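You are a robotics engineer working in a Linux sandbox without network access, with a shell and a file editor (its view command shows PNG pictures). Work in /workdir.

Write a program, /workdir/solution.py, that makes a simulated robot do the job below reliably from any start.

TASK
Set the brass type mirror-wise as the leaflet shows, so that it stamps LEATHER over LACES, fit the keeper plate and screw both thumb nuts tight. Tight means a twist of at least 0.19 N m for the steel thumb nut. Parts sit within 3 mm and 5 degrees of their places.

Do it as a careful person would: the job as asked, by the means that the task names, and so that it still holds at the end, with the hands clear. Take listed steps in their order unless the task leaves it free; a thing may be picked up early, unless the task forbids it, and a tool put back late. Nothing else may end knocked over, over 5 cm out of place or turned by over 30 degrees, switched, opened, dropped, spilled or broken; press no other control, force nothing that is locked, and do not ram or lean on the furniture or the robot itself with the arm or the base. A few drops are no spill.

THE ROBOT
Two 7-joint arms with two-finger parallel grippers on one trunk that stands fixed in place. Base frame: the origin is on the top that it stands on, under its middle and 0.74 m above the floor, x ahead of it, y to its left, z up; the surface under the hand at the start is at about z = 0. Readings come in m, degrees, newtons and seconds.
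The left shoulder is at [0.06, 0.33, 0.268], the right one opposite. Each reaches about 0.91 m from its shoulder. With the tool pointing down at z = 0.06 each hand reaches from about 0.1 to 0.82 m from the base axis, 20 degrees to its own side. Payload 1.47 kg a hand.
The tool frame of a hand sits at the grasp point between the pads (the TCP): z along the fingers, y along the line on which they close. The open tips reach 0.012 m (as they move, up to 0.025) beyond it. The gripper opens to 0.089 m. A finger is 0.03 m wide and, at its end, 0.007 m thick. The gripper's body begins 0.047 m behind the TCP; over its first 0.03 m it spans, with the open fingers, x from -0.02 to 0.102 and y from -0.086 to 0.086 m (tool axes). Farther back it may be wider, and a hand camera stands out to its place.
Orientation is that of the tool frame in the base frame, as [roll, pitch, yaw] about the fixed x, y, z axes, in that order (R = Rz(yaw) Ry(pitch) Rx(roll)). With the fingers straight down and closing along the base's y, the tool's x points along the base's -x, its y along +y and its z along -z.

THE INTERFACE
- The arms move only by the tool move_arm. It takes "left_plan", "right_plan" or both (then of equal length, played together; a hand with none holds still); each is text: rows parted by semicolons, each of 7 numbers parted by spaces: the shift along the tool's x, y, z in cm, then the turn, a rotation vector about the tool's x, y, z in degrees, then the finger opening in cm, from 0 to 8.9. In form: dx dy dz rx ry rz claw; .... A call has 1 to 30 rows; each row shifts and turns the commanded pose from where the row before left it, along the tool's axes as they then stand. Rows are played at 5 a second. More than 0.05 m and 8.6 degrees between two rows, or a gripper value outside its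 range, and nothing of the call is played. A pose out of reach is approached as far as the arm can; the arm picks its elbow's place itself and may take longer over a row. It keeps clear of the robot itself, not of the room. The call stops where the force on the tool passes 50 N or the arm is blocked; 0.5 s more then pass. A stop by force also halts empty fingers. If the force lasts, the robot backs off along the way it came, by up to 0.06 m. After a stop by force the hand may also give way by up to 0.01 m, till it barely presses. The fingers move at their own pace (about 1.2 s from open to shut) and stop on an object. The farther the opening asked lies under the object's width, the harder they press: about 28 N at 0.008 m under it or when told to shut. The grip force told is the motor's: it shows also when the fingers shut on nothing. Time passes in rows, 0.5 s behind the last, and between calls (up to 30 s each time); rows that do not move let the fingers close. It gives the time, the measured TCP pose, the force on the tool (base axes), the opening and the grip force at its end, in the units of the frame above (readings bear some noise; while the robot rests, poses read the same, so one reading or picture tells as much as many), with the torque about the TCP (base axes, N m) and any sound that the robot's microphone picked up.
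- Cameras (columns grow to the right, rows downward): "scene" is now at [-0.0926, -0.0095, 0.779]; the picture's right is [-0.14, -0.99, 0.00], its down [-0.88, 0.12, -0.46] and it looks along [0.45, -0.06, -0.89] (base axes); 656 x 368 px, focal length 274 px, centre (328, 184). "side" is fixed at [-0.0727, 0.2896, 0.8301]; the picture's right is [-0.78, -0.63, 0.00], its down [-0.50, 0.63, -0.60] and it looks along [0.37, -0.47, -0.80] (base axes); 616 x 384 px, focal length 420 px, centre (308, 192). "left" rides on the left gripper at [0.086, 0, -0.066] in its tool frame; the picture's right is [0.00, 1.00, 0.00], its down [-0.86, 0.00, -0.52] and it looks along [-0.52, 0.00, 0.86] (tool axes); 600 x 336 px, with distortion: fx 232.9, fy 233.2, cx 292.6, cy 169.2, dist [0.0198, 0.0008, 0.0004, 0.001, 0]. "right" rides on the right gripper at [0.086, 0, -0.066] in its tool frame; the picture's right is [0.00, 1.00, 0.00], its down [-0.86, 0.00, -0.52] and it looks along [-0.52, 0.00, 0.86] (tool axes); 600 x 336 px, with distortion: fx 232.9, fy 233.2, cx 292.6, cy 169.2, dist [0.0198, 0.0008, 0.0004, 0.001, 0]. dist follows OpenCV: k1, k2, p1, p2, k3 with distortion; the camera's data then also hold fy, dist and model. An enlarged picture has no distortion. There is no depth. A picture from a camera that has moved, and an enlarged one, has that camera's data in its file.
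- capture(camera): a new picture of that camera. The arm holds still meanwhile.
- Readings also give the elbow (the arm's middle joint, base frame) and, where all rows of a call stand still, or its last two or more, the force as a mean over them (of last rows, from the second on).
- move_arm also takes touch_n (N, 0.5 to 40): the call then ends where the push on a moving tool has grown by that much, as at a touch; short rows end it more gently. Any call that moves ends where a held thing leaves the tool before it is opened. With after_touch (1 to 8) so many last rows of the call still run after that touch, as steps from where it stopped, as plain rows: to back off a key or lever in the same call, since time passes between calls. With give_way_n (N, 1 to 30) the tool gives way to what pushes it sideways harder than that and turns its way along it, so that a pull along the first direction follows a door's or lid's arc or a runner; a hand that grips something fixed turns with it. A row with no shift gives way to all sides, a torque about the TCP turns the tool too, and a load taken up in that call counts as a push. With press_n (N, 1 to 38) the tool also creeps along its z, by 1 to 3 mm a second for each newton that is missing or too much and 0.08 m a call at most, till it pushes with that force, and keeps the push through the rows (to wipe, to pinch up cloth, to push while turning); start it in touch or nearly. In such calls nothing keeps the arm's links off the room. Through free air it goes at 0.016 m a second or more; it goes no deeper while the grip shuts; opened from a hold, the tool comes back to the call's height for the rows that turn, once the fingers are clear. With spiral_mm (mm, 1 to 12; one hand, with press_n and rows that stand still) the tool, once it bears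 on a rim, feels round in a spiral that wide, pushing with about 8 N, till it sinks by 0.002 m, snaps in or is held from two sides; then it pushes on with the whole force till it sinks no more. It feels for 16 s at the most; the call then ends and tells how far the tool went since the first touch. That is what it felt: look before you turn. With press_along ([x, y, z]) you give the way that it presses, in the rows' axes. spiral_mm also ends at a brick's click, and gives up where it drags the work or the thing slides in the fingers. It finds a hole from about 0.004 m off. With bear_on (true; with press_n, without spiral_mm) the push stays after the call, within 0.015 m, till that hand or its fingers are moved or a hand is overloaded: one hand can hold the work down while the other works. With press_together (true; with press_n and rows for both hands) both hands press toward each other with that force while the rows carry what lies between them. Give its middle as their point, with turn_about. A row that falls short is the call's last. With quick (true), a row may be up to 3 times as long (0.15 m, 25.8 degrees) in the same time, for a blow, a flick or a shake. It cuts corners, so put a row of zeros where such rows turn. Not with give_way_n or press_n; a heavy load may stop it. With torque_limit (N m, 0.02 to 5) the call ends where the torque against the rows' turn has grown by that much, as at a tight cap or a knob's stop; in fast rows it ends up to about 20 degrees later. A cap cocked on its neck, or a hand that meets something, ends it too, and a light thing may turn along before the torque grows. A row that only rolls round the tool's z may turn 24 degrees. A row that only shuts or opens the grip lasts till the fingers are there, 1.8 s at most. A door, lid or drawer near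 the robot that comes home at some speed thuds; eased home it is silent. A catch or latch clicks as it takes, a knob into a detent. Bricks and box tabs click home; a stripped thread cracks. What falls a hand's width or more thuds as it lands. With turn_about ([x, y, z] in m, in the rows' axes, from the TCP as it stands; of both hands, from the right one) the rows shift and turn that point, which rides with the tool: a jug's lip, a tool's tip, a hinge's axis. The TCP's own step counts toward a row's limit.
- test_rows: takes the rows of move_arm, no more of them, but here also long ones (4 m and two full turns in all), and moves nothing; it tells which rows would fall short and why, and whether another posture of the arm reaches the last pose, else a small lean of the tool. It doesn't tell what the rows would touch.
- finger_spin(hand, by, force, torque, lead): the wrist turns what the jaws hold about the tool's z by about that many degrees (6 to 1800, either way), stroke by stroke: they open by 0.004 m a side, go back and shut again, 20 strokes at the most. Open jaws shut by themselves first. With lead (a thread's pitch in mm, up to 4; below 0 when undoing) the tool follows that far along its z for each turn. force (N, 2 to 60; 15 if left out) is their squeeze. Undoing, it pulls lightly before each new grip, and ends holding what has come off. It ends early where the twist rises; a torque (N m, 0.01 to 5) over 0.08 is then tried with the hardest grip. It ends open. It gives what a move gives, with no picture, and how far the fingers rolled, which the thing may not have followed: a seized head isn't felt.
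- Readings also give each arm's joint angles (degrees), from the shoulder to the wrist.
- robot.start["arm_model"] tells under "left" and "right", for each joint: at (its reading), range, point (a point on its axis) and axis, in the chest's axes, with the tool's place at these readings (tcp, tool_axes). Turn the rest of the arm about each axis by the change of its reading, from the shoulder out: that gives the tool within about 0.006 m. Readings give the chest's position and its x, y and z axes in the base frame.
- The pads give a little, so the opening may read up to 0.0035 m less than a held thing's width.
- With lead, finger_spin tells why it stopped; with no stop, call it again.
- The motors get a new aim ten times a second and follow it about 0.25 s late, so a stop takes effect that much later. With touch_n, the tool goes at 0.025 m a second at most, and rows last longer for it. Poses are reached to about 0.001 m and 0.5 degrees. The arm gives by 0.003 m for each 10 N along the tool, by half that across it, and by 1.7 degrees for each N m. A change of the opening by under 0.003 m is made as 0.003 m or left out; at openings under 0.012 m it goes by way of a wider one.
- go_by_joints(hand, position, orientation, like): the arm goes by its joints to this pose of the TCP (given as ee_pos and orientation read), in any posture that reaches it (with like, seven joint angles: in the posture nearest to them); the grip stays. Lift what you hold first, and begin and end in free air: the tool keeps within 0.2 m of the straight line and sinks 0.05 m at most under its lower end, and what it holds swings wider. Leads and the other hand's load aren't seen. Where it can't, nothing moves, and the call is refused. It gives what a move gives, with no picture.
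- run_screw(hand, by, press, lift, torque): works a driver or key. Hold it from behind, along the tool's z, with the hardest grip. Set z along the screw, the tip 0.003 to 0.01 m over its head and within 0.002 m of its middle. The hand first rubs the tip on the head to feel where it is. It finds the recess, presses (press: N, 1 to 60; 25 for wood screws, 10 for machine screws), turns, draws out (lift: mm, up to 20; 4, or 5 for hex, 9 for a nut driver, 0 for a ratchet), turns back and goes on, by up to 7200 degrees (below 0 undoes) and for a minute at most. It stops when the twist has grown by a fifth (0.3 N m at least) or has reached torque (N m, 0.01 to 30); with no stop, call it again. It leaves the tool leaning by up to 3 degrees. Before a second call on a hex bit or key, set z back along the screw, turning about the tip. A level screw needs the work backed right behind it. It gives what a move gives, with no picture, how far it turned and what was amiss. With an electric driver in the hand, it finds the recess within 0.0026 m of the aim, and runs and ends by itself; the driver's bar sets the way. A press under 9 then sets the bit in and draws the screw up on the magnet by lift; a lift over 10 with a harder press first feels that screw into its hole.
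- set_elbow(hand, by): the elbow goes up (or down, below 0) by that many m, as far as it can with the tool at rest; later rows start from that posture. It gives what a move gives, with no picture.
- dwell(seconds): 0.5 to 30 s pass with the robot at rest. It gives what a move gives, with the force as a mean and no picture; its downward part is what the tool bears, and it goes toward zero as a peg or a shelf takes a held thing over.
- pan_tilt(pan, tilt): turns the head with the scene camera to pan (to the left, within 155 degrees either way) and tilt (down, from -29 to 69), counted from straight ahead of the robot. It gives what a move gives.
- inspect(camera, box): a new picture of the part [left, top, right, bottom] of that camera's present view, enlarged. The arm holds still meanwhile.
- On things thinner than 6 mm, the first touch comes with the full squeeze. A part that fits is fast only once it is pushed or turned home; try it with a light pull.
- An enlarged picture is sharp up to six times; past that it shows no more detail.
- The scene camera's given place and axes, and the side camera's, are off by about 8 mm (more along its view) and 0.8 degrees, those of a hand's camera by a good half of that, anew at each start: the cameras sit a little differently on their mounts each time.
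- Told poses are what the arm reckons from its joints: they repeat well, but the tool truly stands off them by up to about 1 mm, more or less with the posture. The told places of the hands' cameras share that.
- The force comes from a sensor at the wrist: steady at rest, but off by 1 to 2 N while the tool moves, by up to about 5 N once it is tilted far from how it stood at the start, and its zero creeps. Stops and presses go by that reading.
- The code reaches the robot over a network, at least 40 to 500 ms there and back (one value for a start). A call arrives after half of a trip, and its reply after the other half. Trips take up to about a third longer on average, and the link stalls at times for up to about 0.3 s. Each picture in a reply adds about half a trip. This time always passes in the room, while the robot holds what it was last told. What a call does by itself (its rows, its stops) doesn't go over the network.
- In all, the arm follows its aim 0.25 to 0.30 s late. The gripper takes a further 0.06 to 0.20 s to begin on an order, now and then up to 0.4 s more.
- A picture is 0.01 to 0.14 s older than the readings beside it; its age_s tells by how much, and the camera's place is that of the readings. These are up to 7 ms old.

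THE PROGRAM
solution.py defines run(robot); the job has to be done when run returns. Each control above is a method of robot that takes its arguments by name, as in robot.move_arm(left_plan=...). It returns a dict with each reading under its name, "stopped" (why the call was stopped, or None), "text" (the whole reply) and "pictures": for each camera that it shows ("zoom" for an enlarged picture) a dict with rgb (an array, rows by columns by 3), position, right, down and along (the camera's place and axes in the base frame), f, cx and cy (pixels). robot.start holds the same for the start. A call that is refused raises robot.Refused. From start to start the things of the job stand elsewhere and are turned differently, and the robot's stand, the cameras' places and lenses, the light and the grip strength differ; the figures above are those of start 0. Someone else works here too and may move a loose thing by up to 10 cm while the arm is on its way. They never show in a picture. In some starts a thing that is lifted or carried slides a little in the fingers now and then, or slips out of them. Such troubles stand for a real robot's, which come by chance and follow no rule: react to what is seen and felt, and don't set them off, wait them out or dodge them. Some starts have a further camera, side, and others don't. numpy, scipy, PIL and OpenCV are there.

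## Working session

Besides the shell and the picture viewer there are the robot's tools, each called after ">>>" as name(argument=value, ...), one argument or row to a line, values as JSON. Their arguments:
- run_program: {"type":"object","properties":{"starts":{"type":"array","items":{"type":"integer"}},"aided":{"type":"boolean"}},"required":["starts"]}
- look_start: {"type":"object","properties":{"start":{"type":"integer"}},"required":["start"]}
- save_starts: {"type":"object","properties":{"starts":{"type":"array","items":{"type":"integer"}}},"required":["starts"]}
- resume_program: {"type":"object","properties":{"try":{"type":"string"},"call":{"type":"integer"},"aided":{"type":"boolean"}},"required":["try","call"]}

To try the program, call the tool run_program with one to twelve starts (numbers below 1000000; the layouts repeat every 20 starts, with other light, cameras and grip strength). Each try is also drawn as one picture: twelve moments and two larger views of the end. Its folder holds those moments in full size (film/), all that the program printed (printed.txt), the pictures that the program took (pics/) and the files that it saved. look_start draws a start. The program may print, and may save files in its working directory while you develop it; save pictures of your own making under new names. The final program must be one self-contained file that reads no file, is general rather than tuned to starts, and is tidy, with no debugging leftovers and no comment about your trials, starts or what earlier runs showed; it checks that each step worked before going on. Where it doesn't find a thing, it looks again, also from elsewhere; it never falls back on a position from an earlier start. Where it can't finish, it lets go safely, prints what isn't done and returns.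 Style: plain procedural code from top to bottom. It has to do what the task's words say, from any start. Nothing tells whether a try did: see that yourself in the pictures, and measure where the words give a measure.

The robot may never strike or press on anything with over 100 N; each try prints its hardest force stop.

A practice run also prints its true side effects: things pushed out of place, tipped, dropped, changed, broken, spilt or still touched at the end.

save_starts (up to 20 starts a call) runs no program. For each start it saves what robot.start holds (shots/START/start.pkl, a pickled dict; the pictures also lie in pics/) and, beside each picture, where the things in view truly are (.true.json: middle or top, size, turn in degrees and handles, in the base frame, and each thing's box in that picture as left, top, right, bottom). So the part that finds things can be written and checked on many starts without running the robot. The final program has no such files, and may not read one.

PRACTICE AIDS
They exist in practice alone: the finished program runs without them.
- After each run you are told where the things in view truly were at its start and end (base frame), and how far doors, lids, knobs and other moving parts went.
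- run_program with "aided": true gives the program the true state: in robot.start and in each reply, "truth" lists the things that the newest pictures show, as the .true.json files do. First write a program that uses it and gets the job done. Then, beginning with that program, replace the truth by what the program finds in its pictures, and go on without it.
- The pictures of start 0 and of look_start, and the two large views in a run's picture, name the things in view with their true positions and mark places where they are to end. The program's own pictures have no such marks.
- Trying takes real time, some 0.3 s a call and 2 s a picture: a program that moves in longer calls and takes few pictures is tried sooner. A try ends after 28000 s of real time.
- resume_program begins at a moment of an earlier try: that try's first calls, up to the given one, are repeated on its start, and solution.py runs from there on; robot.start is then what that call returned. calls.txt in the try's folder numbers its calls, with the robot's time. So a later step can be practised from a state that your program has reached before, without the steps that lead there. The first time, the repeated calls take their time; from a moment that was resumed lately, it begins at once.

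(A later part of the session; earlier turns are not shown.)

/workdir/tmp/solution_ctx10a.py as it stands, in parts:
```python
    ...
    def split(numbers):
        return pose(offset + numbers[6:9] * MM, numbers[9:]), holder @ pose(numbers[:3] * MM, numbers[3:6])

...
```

>>> run_program(
  starts=[350,351,352,353,354,355,356,357,358,359,360,361],
)

```text
start 350: the program ran to its end; ended at 2073 s after 1276 calls; force stops 0; side effects: none; picture: runs/044_start350/film.png
truly, at the start (base frame, m): type holder middle [0.386, -0.028, 0.029], turned -89.0 degrees; letter l block middle [0.389, -0.188, 0.026], turned -89.0 degrees; letter e block middle [0.515, 0.102, 0.011], turned 94.0 degrees; letter a block middle [0.448, -0.323, 0.026], turned 41.0 degrees; letter t block middle [0.36, 0.158, 0.026], turned 58.0 degrees; letter h block middle [0.386, 0.104, 0.026], turned -36.0 degrees; letter e block middle [0.516, 0.163, 0.008], turned -12.0 degrees; letter r block middle [0.491, -0.145, 0.026], turned -68.0 degrees; letter l block middle [0.258, 0.211, 0.026], turned -80.0 degrees; letter a block middle [0.516, -0.079, 0.008], turned -157.0 degrees; letter c block middle [0.511, -0.029, 0.008], turned 162.0 degrees; letter e block middle [0.292, -0.203, 0.026], turned 155.0 degrees; letter s block middle [0.406, 0.18, 0.026], turned 65.0 degrees; blue keeper plate middle [0.247, -0.029, 0.024], turned -89.0 degrees; steel thumb nut middle [0.267, 0.173, 0.019], turned -10.0 degrees; steel thumb nut middle [0.368, -0.296, 0.019], turned -114.0 degrees
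truly, at the end (base frame, m): type holder middle [0.386, -0.028, 0.029], turned -89.0 degrees; letter l block middle [0.364, -0.077, 0.034], turned -90.0 degrees; letter e block middle [0.33, -0.012, 0.034], turned -90.0 degrees; letter a block middle [0.364, -0.045, 0.034], turned -90.0 degrees; letter t block middle [0.364, -0.029, 0.034], turned -89.0 degrees; letter h block middle [0.364, -0.013, 0.034], turned -89.0 degrees; letter e block middle [0.363, 0.003, 0.034], turned -89.0 degrees; letter r block middle [0.363, 0.02, 0.034], turned -89.0 degrees; letter l block middle [0.33, -0.061, 0.034], turned -89.0 degrees; letter a block middle [0.33, -0.044, 0.034], turned -89.0 degrees; letter c block middle [0.33, -0.028, 0.034], turned -90.0 degrees; letter e block middle [0.364, -0.061, 0.034], turned -90.0 degrees; letter s block middle [0.33, 0.004, 0.034], turned -89.0 degrees; blue keeper plate middle [0.346, -0.029, 0.032], turned -89.0 degrees; steel thumb nut middle [0.346, 0.06, 0.039], turned -178.0 degrees; steel thumb nut middle [0.347, -0.116, 0.039], turned -97.0 degrees
The type is set, the keeper plate is on and both thumb nuts are tight.

start 351: the program ran to its end; ended at 1954 s after 1082 calls; force stops 0; side effects: none; picture: runs/044_start351/film.png
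truly, at the start (base frame, m): type holder middle [0.389, 0.015, 0.029], turned -90.0 degrees; letter l block middle [0.521, -0.197, 0.011], turned -105.0 degrees; letter e block middle [0.428, 0.186, 0.026], turned 99.0 degrees; letter a block middle [0.28, -0.14, 0.026], turned -121.0 degrees; letter t block middle [0.309, 0.261, 0.026], turned 19.0 degrees; letter h block middle [0.526, 0.188, 0.011], turned -70.0 degrees; letter e block middle [0.411, 0.233, 0.026], turned -98.0 degrees; letter r block middle [0.488, 0.005, 0.026], turned 178.0 degrees; letter l block middle [0.309, 0.3, 0.026], turned 65.0 degrees; letter a block middle [0.47, -0.114, 0.026], turned 71.0 degrees; letter c block middle [0.511, 0.123, 0.012], turned 80.0 degrees; letter e block middle [0.349, -0.237, 0.026], turned 26.0 degrees; letter s block middle [0.469, -0.154, 0.026], turned -143.0 degrees; blue keeper plate middle [0.25, 0.015, 0.024], turned -90.0 degrees; steel thumb nut middle [0.267, 0.244, 0.019], turned 27.0 degrees; steel thumb nut middle [0.315, -0.282, 0.019], turned 93.0 degrees
truly, at the end (base frame, m): type holder middle [0.389, 0.014, 0.029], turned -90.0 degrees; letter l block middle [0.333, -0.018, 0.034], turned -90.0 degrees; letter e block middle [0.367, -0.019, 0.034], turned -90.0 degrees; letter a block middle [0.367, -0.003, 0.034], turned -90.0 degrees; letter t block middle [0.367, 0.013, 0.034], turned -90.0 degrees; letter h block middle [0.367, 0.029, 0.034], turned -90.0 degrees; letter e block middle [0.367, 0.045, 0.034], turned -90.0 degrees; letter r block middle [0.367, 0.062, 0.034], turned -90.0 degrees; letter l block middle [0.367, -0.035, 0.034], turned -90.0 degrees; letter a block middle [0.333, -0.002, 0.034], turned -90.0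 degrees; letter c block middle [0.333, 0.014, 0.034], turned -90.0 degrees; letter e block middle [0.333, 0.03, 0.034], turned -90.0 degrees; letter s block middle [0.333, 0.047, 0.034], turned -89.0 degrees; blue keeper plate middle [0.35, 0.014, 0.032], turned -90.0 degrees; steel thumb nut middle [0.35, 0.102, 0.039], turned 34.0 degrees; steel thumb nut middle [0.35, -0.074, 0.039], turned 14.0 degrees
The type is set, the keeper plate is on and both thumb nuts are tight.

start 352: the program ran to its end; ended at 1945 s after 1141 calls; force stops 0; side effects: none; picture: runs/044_start352/film.png
truly, at the start (base frame, m): type holder middle [0.379, 0.03, 0.029], turned -91.0 degrees; letter l block middle [0.51, -0.062, 0.012], turned -2.0 degrees; letter e block middle [0.444, 0.201, 0.026], turned -38.0 degrees; letter a block middle [0.307, -0.297, 0.008], turned -33.0 degrees; letter t block middle [0.305, 0.2, 0.026], turned 9.0 degrees; letter h block middle [0.523, 0.135, 0.011], turned -102.0 degrees; letter e block middle [0.51, 0.207, 0.008], turned 21.0 degrees; letter r block middle [0.47, -0.127, 0.026], turned -94.0 degrees; letter l block middle [0.301, 0.237, 0.026], turned 83.0 degrees; letter a block middle [0.395, -0.177, 0.026], turned 114.0 degrees; letter c block middle [0.428, -0.107, 0.026], turned 130.0 degrees; letter e block middle [0.246, -0.108, 0.026], turned -33.0 degrees; letter s block middle [0.518, 0.057, 0.011], turned 84.0 degrees; blue keeper plate middle [0.24, 0.033, 0.024], turned -91.0 degrees; steel thumb nut middle [0.328, 0.319, 0.019], turned 21.0 degrees; steel thumb nut middle [0.409, -0.251, 0.019], turned 170.0 degrees
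truly, at the end (base frame, m): type holder middle [0.378, 0.03, 0.029], turned -92.0 degrees; letter l block middle [0.355, -0.019, 0.034], turned -92.0 degrees; letter e block middle [0.357, 0.061, 0.034], turned -92.0 degrees; letter a block middle [0.322, 0.015, 0.034], turned -92.0 degrees; letter t block middle [0.356, 0.029, 0.034], turned -92.0 degrees; letter h block middle [0.357, 0.045, 0.034], turned -92.0 degrees; letter e block middle [0.322, 0.047, 0.034], turned -92.0 degrees; letter r block middle [0.358, 0.078, 0.034], turned -92.0 degrees; letter l block middle [0.321, -0.001, 0.034], turned -92.0 degrees; letter a block middle [0.356, 0.013, 0.034], turned -92.0 degrees; letter c block middle [0.322, 0.031, 0.034], turned -92.0 degrees; letter e block middle [0.355, -0.003, 0.034], turned -92.0 degrees; letter s block middle [0.323, 0.063, 0.034], turned -92.0 degrees; blue keeper plate middle [0.339, 0.031, 0.032], turned -92.0 degrees; steel thumb nut middle [0.342, 0.119, 0.039], turned -32.0 degrees; steel thumb nut middle [0.337, -0.057, 0.039], turned -175.0 degrees
The type is set, the keeper plate is on and both thumb nuts are tight.

start 353: the program ran to its end; ended at 2190 s after 1142 calls; force stops 0; side effects: none; picture: runs/044_start353/film.png
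truly, at the start (base frame, m): type holder middle [0.389, 0.015, 0.029], turned -90.0 degrees; letter l block middle [0.446, 0.172, 0.026], turned 7.0 degrees; letter e block middle [0.52, 0.137, 0.008], turned -4.0 degrees; letter a block middle [0.315, -0.323, 0.011], turned 28.0 degrees; letter t block middle [0.333, 0.218, 0.026], turned -130.0 degrees; letter h block middle [0.467, -0.123, 0.026], turned -37.0 degrees; letter e block middle [0.459, 0.232, 0.026], turned 128.0 degrees; letter r block middle [0.516, -0.011, 0.008], turned 24.0 degrees; letter l block middle [0.37, 0.298, 0.026], turned -126.0 degrees; letter a block middle [0.419, -0.154, 0.026], turned 100.0 degrees; letter c block middle [0.39, 0.175, 0.026], turned -90.0 degrees; letter e block middle [0.464, -0.314, 0.011], turned 15.0 degrees; letter s block middle [0.519, 0.085, 0.008], turned -52.0 degrees; blue keeper plate middle [0.25, 0.015, 0.024], turned -90.0 degrees; steel thumb nut middle [0.252, 0.275, 0.019], turned -124.0 degrees; steel thumb nut middle [0.394, -0.279, 0.019], turned -144.0 degrees
truly, at the end (base frame, m): type holder middle [0.388, 0.014, 0.029], turned -91.0 degrees; letter l block middle [0.366, -0.034, 0.034], turned -91.0 degrees; letter e block middle [0.367, 0.046, 0.034], turned -91.0 degrees; letter a block middle [0.332, -0.002, 0.034], turned -91.0 degrees; letter t block middle [0.367, 0.014, 0.034], turned -91.0 degrees; letter h block middle [0.367, 0.03, 0.034], turned -91.0 degrees; letter e block middle [0.366, -0.018, 0.034], turned -91.0 degrees; letter r block middle [0.367, 0.063, 0.034], turned -91.0 degrees; letter l block middle [0.332, -0.018, 0.034], turned -91.0 degrees; letter a block middle [0.366, -0.002, 0.034], turned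 -91.0 degrees; letter c block middle [0.333, 0.014, 0.034], turned -91.0 degrees; letter e block middle [0.333, 0.03, 0.034], turned -91.0 degrees; letter s block middle [0.333, 0.047, 0.034], turned -91.0 degrees; blue keeper plate middle [0.35, 0.014, 0.032], turned -91.0 degrees; steel thumb nut middle [0.35, 0.103, 0.039], turned -123.0 degrees; steel thumb nut middle [0.348, -0.073, 0.039], turned 144.0 degrees
The type is set, the keeper plate is on and both thumb nuts are tight.

start 354: the program ran to its end; ended at 2059 s after 1319 calls; force stops 0; side effects: none; picture: runs/044_start354/film.png
truly, at the start (base frame, m): type holder middle [0.339, 0.065, 0.029], turned -90.0 degrees; letter l block middle [0.476, -0.012, 0.011], turned -110.0 degrees; letter e block middle [0.394, 0.223, 0.026], turned -113.0 degrees; letter a block middle [0.285, -0.185, 0.026], turned 56.0 degrees; letter t block middle [0.246, 0.236, 0.026], turned -30.0 degrees; letter h block middle [0.404, -0.071, 0.026], turned 77.0 degrees; letter e block middle [0.458, 0.142, 0.012], turned 15.0 degrees; letter r block middle [0.476, -0.113, 0.011], turned 102.0 degrees; letter l block middle [0.25, 0.392, 0.008], turned -88.0 degrees; letter a block middle [0.357, -0.081, 0.026], turned -141.0 degrees; letter c block middle [0.467, 0.264, 0.008], turned -37.0 degrees; letter e block middle [0.221, -0.081, 0.026], turned -24.0 degrees; letter s block middle [0.444, 0.192, 0.026], turned -6.0 degrees; blue keeper plate middle [0.2, 0.065, 0.024], turned -90.0 degrees; steel thumb nut middle [0.242, 0.284, 0.019], turned -179.0 degrees; steel thumb nut middle [0.331, -0.193, 0.019], turned -131.0 degrees
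truly, at the end (base frame, m): type holder middle [0.336, 0.065, 0.029], turned -90.0 degrees; letter l block middle [0.28, 0.032, 0.034], turned -90.0 degrees; letter e block middle [0.28, 0.08, 0.034], turned -90.0 degrees; letter a block middle [0.28, 0.048, 0.034], turned -90.0 degrees; letter t block middle [0.314, 0.064, 0.034], turned -90.0 degrees; letter h block middle [0.314, 0.08, 0.034], turned -90.0 degrees; letter e block middle [0.314, 0.097, 0.034], turned -90.0 degrees; letter r block middle [0.314, 0.113, 0.034], turned -90.0 degrees; letter l block middle [0.314, 0.016, 0.034], turned -90.0 degrees; letter a block middle [0.314, 0.048, 0.034], turned -90.0 degrees; letter c block middle [0.28, 0.064, 0.034], turned -90.0 degrees; letter e block middle [0.314, 0.032, 0.034], turned -90.0 degrees; letter s block middle [0.28, 0.097, 0.034], turned -90.0 degrees; blue keeper plate middle [0.297, 0.065, 0.032], turned -90.0 degrees; steel thumb nut middle [0.297, 0.153, 0.039], turned -125.0 degrees; steel thumb nut middle [0.297, -0.023, 0.039], turned -143.0 degrees
The type is set, the keeper plate is on and both thumb nuts are tight.

start 355: the program ran to its end; ended at 1771 s after 1004 calls; force stops 0; side effects: none; picture: runs/044_start355/film.png
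truly, at the start (base frame, m): type holder middle [0.389, -0.071, 0.029], turned -91.0 degrees; letter l block middle [0.481, -0.28, 0.026], turned -144.0 degrees; letter e block middle [0.537, -0.162, 0.012], turned -159.0 degrees; letter a block middle [0.358, -0.31, 0.026], turned -10.0 degrees; letter t block middle [0.269, 0.087, 0.026], turned 177.0 degrees; letter h block middle [0.53, -0.048, 0.011], turned 115.0 degrees; letter e block middle [0.451, 0.119, 0.026], turned -20.0 degrees; letter r block middle [0.426, -0.201, 0.026], turned 87.0 degrees; letter l block middle [0.271, 0.164, 0.026], turned 127.0 degrees; letter a block middle [0.464, -0.216, 0.026], turned -4.0 degrees; letter c block middle [0.409, 0.086, 0.026], turned -110.0 degrees; letter e block middle [0.448, -0.327, 0.026], turned -5.0 degrees; letter s block middle [0.497, 0.133, 0.026], turned 72.0 degrees; blue keeper plate middle [0.25, -0.07, 0.024], turned -91.0 degrees; steel thumb nut middle [0.344, 0.136, 0.019], turned 128.0 degrees; steel thumb nut middle [0.218, -0.241, 0.019], turned -117.0 degrees
truly, at the end (base frame, m): type holder middle [0.389, -0.072, 0.029], turned -91.0 degrees; letter l block middle [0.367, -0.12, 0.034], turned -91.0 degrees; letter e block middle [0.334, -0.056, 0.034], turned -91.0 degrees; letter a block middle [0.333, -0.088, 0.034], turned -91.0 degrees; letter t block middle [0.367, -0.072, 0.034], turned -91.0 degrees; letter h block middle [0.368, -0.056, 0.034], turned -91.0 degrees; letter e block middle [0.367, -0.104, 0.034], turned -91.0 degrees; letter r block middle [0.368, -0.024, 0.034], turned -91.0 degrees; letter l block middle [0.332, -0.104, 0.034], turned -91.0 degrees; letter a block middle [0.367, -0.088, 0.034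], turned -91.0 degrees; letter c block middle [0.333, -0.072, 0.034], turned -91.0 degrees; letter e block middle [0.368, -0.04, 0.034], turned -91.0 degrees; letter s block middle [0.333, -0.039, 0.034], turned -91.0 degrees; blue keeper plate middle [0.35, -0.072, 0.032], turned -91.0 degrees; steel thumb nut middle [0.352, 0.016, 0.039], turned 145.0 degrees; steel thumb nut middle [0.349, -0.16, 0.039], turned -101.0 degrees
The type is set, the keeper plate is on and both thumb nuts are tight.

start 356: the program ran to its end; ended at 1852 s after 1056 calls; force stops 0; side effects: none; picture: runs/044_start356/film.png
truly, at the start (base frame, m): type holder middle [0.389, -0.035, 0.029], turned -90.0 degrees; letter l block middle [0.517, -0.068, 0.008], turned -31.0 degrees; letter e block middle [0.525, 0.062, 0.011], turned -97.0 degrees; letter a block middle [0.329, -0.281, 0.026], turned -179.0 degrees; letter t block middle [0.329, 0.244, 0.026], turned 180.0 degrees; letter h block middle [0.524, 0.079, 0.011], turned 88.0 degrees; letter e block middle [0.509, -0.027, 0.012], turned 162.0 degrees; letter r block middle [0.436, -0.255, 0.026], turned -31.0 degrees; letter l block middle [0.329, 0.159, 0.026], turned -52.0 degrees; letter a block middle [0.515, -0.135, 0.012], turned 168.0 degrees; letter c block middle [0.401, 0.122, 0.026], turned -74.0 degrees; letter e block middle [0.394, -0.326, 0.026], turned -10.0 degrees; letter s block middle [0.453, 0.099, 0.026], turned 67.0 degrees; blue keeper plate middle [0.25, -0.035, 0.024], turned -90.0 degrees; steel thumb nut middle [0.275, 0.173, 0.019], turned -9.0 degrees; steel thumb nut middle [0.34, -0.192, 0.019], turned 45.0 degrees
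truly, at the end (base frame, m): type holder middle [0.389, -0.035, 0.029], turned -90.0 degrees; letter l block middle [0.333, -0.068, 0.034], turned -90.0 degrees; letter e block middle [0.367, -0.003, 0.034], turned -90.0 degrees; letter a block middle [0.333, -0.052, 0.034], turned -90.0 degrees; letter t block middle [0.367, -0.035, 0.034], turned -90.0 degrees; letter h block middle [0.367, -0.019, 0.034], turned -90.0 degrees; letter e block middle [0.367, -0.067, 0.034], turned -90.0 degrees; letter r block middle [0.367, 0.013, 0.034], turned -91.0 degrees; letter l block middle [0.366, -0.083, 0.034], turned -90.0 degrees; letter a block middle [0.367, -0.051, 0.034], turned -90.0 degrees; letter c block middle [0.333, -0.036, 0.034], turned -90.0 degrees; letter e block middle [0.333, -0.02, 0.034], turned -90.0 degrees; letter s block middle [0.333, -0.003, 0.034], turned -90.0 degrees; blue keeper plate middle [0.35, -0.035, 0.032], turned -90.0 degrees; steel thumb nut middle [0.35, 0.053, 0.039], turned -9.0 degrees; steel thumb nut middle [0.349, -0.123, 0.039], turned -20.0 degrees
The type is set, the keeper plate is on and both thumb nuts are tight.

start 357: the program ran to its end; ended at 2446 s after 1544 calls; force stops 0; side effects: none; picture: runs/044_start357/film.png
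truly, at the start (base frame, m): type holder middle [0.339, 0.05, 0.029], turned -89.0 degrees; letter l block middle [0.331, -0.081, 0.026], turned 49.0 degrees; letter e block middle [0.425, 0.264, 0.026], turned 57.0 degrees; letter a block middle [0.289, -0.221, 0.026], turned 4.0 degrees; letter t block middle [0.279, 0.314, 0.026], turned -92.0 degrees; letter h block middle [0.463, -0.139, 0.008], turned -4.0 degrees; letter e block middle [0.375, 0.265, 0.026], turned -96.0 degrees; letter r block middle [0.402, -0.117, 0.026], turned 127.0 degrees; letter l block middle [0.221, 0.242, 0.026], turned -107.0 degrees; letter a block middle [0.473, 0.048, 0.008], turned 38.0 degrees; letter c block middle [0.472, 0.093, 0.011], turned 103.0 degrees; letter e block middle [0.139, -0.128, 0.008], turned 0.0 degrees; letter s block middle [0.32, 0.23, 0.026], turned -132.0 degrees; blue keeper plate middle [0.2, 0.049, 0.024], turned -89.0 degrees; steel thumb nut middle [0.227, 0.322, 0.019], turned -94.0 degrees; steel thumb nut middle [0.381, -0.238, 0.019], turned -136.0 degrees
truly, at the end (base frame, m): type holder middle [0.337, 0.05, 0.029], turned -89.0 degrees; letter l block middle [0.316, 0.001, 0.034], turned -89.0 degrees; letter e block middle [0.281, 0.064, 0.034], turned -89.0 degrees; letter a block middle [0.316, 0.033, 0.034], turned -89.0 degrees; letter t block middle [0.316, 0.049, 0.034], turned -89.0 degrees; letter h block middle [0.316, 0.065, 0.034], turned -89.0 degrees; letter e block middle [0.316, 0.017, 0.034], turned -89.0 degrees; letter r block middle [0.315, 0.097, 0.034], turned -89.0 degrees; letter l block middle [0.282, 0.016, 0.034], turned -89.0 degrees; letter a block middle [0.282, 0.032, 0.034], turned -89.0 degrees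; letter c block middle [0.282, 0.048, 0.034], turned -89.0 degrees; letter e block middle [0.315, 0.081, 0.034], turned -89.0 degrees; letter s block middle [0.281, 0.081, 0.034], turned -89.0 degrees; blue keeper plate middle [0.299, 0.049, 0.032], turned -89.0 degrees; steel thumb nut middle [0.297, 0.137, 0.039], turned 111.0 degrees; steel thumb nut middle [0.3, -0.039, 0.039], turned -141.0 degrees
The type is set, the keeper plate is on and both thumb nuts are tight.

start 358: the program ran to its end; ended at 2558 s after 1512 calls; force stops 0; side effects: none; picture: runs/044_start358/film.png
truly, at the start (base frame, m): type holder middle [0.328, 0.003, 0.029], turned -88.0 degrees; letter l block middle [0.371, -0.166, 0.026], turned 89.0 degrees; letter e block middle [0.429, 0.0, 0.026], turned 8.0 degrees; letter a block middle [0.128, -0.142, 0.011], turned 133.0 degrees; letter t block middle [0.296, 0.301, 0.026], turned -93.0 degrees; letter h block middle [0.475, 0.15, 0.008], turned 59.0 degrees; letter e block middle [0.321, 0.218, 0.026], turned -88.0 degrees; letter r block middle [0.471, -0.108, 0.011], turned 76.0 degrees; letter l block middle [0.246, 0.253, 0.026], turned -33.0 degrees; letter a block middle [0.441, -0.196, 0.026], turned -55.0 degrees; letter c block middle [0.461, 0.129, 0.011], turned -85.0 degrees; letter e block middle [0.373, -0.262, 0.026], turned -23.0 degrees; letter s block middle [0.329, 0.163, 0.026], turned 113.0 degrees; blue keeper plate middle [0.19, -0.002, 0.024], turned -88.0 degrees; steel thumb nut middle [0.267, 0.177, 0.019], turned 7.0 degrees; steel thumb nut middle [0.277, -0.293, 0.019], turned -63.0 degrees
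truly, at the end (base frame, m): type holder middle [0.328, 0.004, 0.029], turned -88.0 degrees; letter l block middle [0.307, -0.045, 0.034], turned -88.0 degrees; letter e block middle [0.307, -0.029, 0.034], turned -88.0 degrees; letter a block middle [0.272, -0.015, 0.034], turned -88.0 degrees; letter t block middle [0.306, 0.003, 0.034], turned -88.0 degrees; letter h block middle [0.305, 0.019, 0.034], turned -88.0 degrees; letter e block middle [0.305, 0.034, 0.034], turned -88.0 degrees; letter r block middle [0.304, 0.05, 0.034], turned -88.0 degrees; letter l block middle [0.273, -0.031, 0.034], turned -88.0 degrees; letter a block middle [0.307, -0.013, 0.034], turned -88.0 degrees; letter c block middle [0.272, 0.001, 0.034], turned -88.0 degrees; letter e block middle [0.271, 0.017, 0.034], turned -88.0 degrees; letter s block middle [0.271, 0.034, 0.034], turned -88.0 degrees; blue keeper plate middle [0.288, 0.002, 0.032], turned -88.0 degrees; steel thumb nut middle [0.285, 0.091, 0.039], turned 24.0 degrees; steel thumb nut middle [0.292, -0.085, 0.039], turned -35.0 degrees
A block has slipped out of the right hand.
A block has slipped out of the left hand.
A block has slipped out of the right hand.
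A block has slipped out of the right hand.
A nut has slipped out of the left hand.
The type is set, the keeper plate is on and both thumb nuts are tight.

start 359: the program ran to its end; ended at 1971 s after 1254 calls; force stops 0; side effects: none; picture: runs/044_start359/film.png
truly, at the start (base frame, m): type holder middle [0.387, 0.027, 0.029], turned -90.0 degrees; letter l block middle [0.517, -0.093, 0.008], turned -46.0 degrees; letter e block middle [0.372, 0.227, 0.026], turned -152.0 degrees; letter a block middle [0.272, -0.112, 0.026], turned 18.0 degrees; letter t block middle [0.285, 0.287, 0.026], turned 127.0 degrees; letter h block middle [0.513, 0.019, 0.012], turned -86.0 degrees; letter e block middle [0.524, 0.142, 0.008], turned -2.0 degrees; letter r block middle [0.449, -0.151, 0.026], turned 7.0 degrees; letter l block middle [0.278, 0.228, 0.026], turned -121.0 degrees; letter a block middle [0.522, -0.037, 0.008], turned -54.0 degrees; letter c block middle [0.388, 0.187, 0.026], turned -90.0 degrees; letter e block middle [0.445, -0.234, 0.026], turned -117.0 degrees; letter s block middle [0.448, 0.187, 0.026], turned -90.0 degrees; blue keeper plate middle [0.248, 0.027, 0.024], turned -90.0 degrees; steel thumb nut middle [0.326, 0.188, 0.019], turned 134.0 degrees; steel thumb nut middle [0.357, -0.231, 0.019], turned -124.0 degrees
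truly, at the end (base frame, m): type holder middle [0.384, 0.028, 0.029], turned -91.0 degrees; letter l block middle [0.328, -0.004, 0.034], turned -91.0 degrees; letter e block middle [0.362, -0.004, 0.034], turned -91.0 degrees; letter a block middle [0.362, 0.012, 0.034], turned -91.0 degrees; letter t block middle [0.362, 0.028, 0.034], turned -91.0 degrees; letter h block middle [0.363, 0.044, 0.034], turned -91.0 degrees; letter e block middle [0.329, 0.045, 0.034], turned -91.0 degrees; letter r block middle [0.364, 0.076, 0.034], turned -91.0 degrees; letter l block middle [0.361, -0.02, 0.034], turned -91.0 degrees; letter a block middle [0.328, 0.013, 0.034], turned -91.0 degrees; letter c block middle [0.328, 0.029, 0.034], turned -91.0 degrees; letter e block middle [0.363, 0.06, 0.034], turned -91.0 degrees; letter s block middle [0.329, 0.061, 0.034], turned -92.0 degrees; blue keeper plate middle [0.345, 0.028, 0.032], turned -91.0 degrees; steel thumb nut middle [0.347, 0.116, 0.039], turned 131.0 degrees; steel thumb nut middle [0.344, -0.059, 0.039], turned -99.0 degrees
The type is set, the keeper plate is on and both thumb nuts are tight.

start 360: the program ran to its end; ended at 1746 s after 1065 calls; force stops 0; side effects: none; picture: runs/044_start360/film.png
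truly, at the start (base frame, m): type holder middle [0.339, -0.035, 0.029], turned -90.0 degrees; letter l block middle [0.475, -0.017, 0.011], turned -85.0 degrees; letter e block middle [0.354, 0.164, 0.026], turned 150.0 degrees; letter a block middle [0.263, -0.234, 0.026], turned 61.0 degrees; letter t block middle [0.214, 0.131, 0.026], turned -136.0 degrees; letter h block middle [0.456, -0.093, 0.012], turned -15.0 degrees; letter e block middle [0.459, 0.088, 0.012], turned -25.0 degrees; letter r block middle [0.357, -0.196, 0.026], turned 64.0 degrees; letter l block middle [0.215, 0.247, 0.026], turned 60.0 degrees; letter a block middle [0.328, -0.241, 0.026], turned -13.0 degrees; letter c block middle [0.46, 0.151, 0.012], turned 28.0 degrees; letter e block middle [0.304, -0.286, 0.026], turned -170.0 degrees; letter s block middle [0.443, 0.046, 0.026], turned 72.0 degrees; blue keeper plate middle [0.2, -0.035, 0.024], turned -90.0 degrees; steel thumb nut middle [0.266, 0.224, 0.019], turned -47.0 degrees; steel thumb nut middle [0.361, -0.305, 0.019], turned -8.0 degrees
truly, at the end (base frame, m): type holder middle [0.339, -0.035, 0.029], turned -90.0 degrees; letter l block middle [0.283, -0.068, 0.034], turned -90.0 degrees; letter e block middle [0.317, -0.004, 0.034], turned -90.0 degrees; letter a block middle [0.317, -0.052, 0.034], turned -90.0 degrees; letter t block middle [0.317, -0.036, 0.034], turned -90.0 degrees; letter h block middle [0.317, -0.02, 0.034], turned -90.0 degrees; letter e block middle [0.317, -0.068, 0.034], turned -90.0 degrees; letter r block middle [0.317, 0.013, 0.034], turned -90.0 degrees; letter l block middle [0.317, -0.084, 0.034], turned -90.0 degrees; letter a block middle [0.283, -0.052, 0.034], turned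 -90.0 degrees; letter c block middle [0.283, -0.036, 0.034], turned -90.0 degrees; letter e block middle [0.283, -0.02, 0.034], turned -90.0 degrees; letter s block middle [0.283, -0.004, 0.034], turned -90.0 degrees; blue keeper plate middle [0.3, -0.035, 0.032], turned -90.0 degrees; steel thumb nut middle [0.3, 0.053, 0.039], turned -31.0 degrees; steel thumb nut middle [0.3, -0.123, 0.039], turned 14.0 degrees
The type is set, the keeper plate is on and both thumb nuts are tight.

start 361: the program ran to its end; ended at 2198 s after 1131 calls; force stops 0; side effects: none; picture: runs/044_start361/film.png
truly, at the start (base frame, m): type holder middle [0.339, 0.065, 0.029], turned -90.0 degrees; letter l block middle [0.363, -0.134, 0.026], turned 82.0 degrees; letter e block middle [0.441, 0.21, 0.026], turned 95.0 degrees; letter a block middle [0.22, -0.064, 0.026], turned 179.0 degrees; letter t block middle [0.285, 0.329, 0.026], turned -145.0 degrees; letter h block middle [0.488, 0.027, 0.012], turned -89.0 degrees; letter e block middle [0.468, 0.108, 0.008], turned -51.0 degrees; letter r block middle [0.462, -0.105, 0.012], turned 40.0 degrees; letter l block middle [0.277, 0.232, 0.026], turned -170.0 degrees; letter a block middle [0.477, -0.062, 0.011], turned 85.0 degrees; letter c block middle [0.395, -0.096, 0.026], turned -59.0 degrees; letter e block middle [0.361, -0.22, 0.026], turned 58.0 degrees; letter s block middle [0.442, 0.245, 0.026], turned 70.0 degrees; blue keeper plate middle [0.2, 0.065, 0.024], turned -90.0 degrees; steel thumb nut middle [0.204, 0.289, 0.019], turned -149.0 degrees; steel thumb nut middle [0.452, -0.159, 0.013], turned 116.0 degrees
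truly, at the end (base frame, m): type holder middle [0.338, 0.065, 0.029], turned -90.0 degrees; letter l block middle [0.282, 0.033, 0.034], turned -90.0 degrees; letter e block middle [0.316, 0.033, 0.034], turned -90.0 degrees; letter a block middle [0.316, 0.049, 0.034], turned -90.0 degrees; letter t block middle [0.316, 0.065, 0.034], turned -90.0 degrees; letter h block middle [0.316, 0.081, 0.034], turned -90.0 degrees; letter e block middle [0.316, 0.097, 0.034], turned -90.0 degrees; letter r block middle [0.316, 0.113, 0.034], turned -90.0 degrees; letter l block middle [0.315, 0.017, 0.034], turned -90.0 degrees; letter a block middle [0.282, 0.049, 0.034], turned -90.0 degrees; letter c block middle [0.282, 0.065, 0.034], turned -90.0 degrees; letter e block middle [0.282, 0.081, 0.034], turned -90.0 degrees; letter s block middle [0.282, 0.098, 0.034], turned -90.0 degrees; blue keeper plate middle [0.298, 0.066, 0.032], turned -90.0 degrees; steel thumb nut middle [0.299, 0.153, 0.039], turned 159.0 degrees; steel thumb nut middle [0.299, -0.023, 0.039], turned 47.0 degrees
The type is set, the keeper plate is on and both thumb nuts are tight.
```

```bash
cd /workdir && cat > tmp/ends.py <<'EOF'
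import glob,cv2,sys,numpy as np
ims=[]
for r in sorted(glob.glob('/workdir/runs/'+sys.argv[1]+'*')):
    f=sorted(glob.glob(r+'/pics/*zoom*.png'),key=lambda p:int(p.split('/')[-1].split('_')[0]))
    im=cv2.resize(cv2.imread(f[-4]),(520,291)); cv2.putText(im,r[-3:],(5,22),0,0.7,(0,255,255),2); ims.append(im)
while len(ims)%3: ims.append(ims[0]*0)
cv2.imwrite('/workdir/tmp/sp.png',np.vstack([np.hstack(ims[k:k+3]) for k in range(0,len(ims),3)]))
EOF
python3 tmp/ends.py 044
```

```text
(no output)
```

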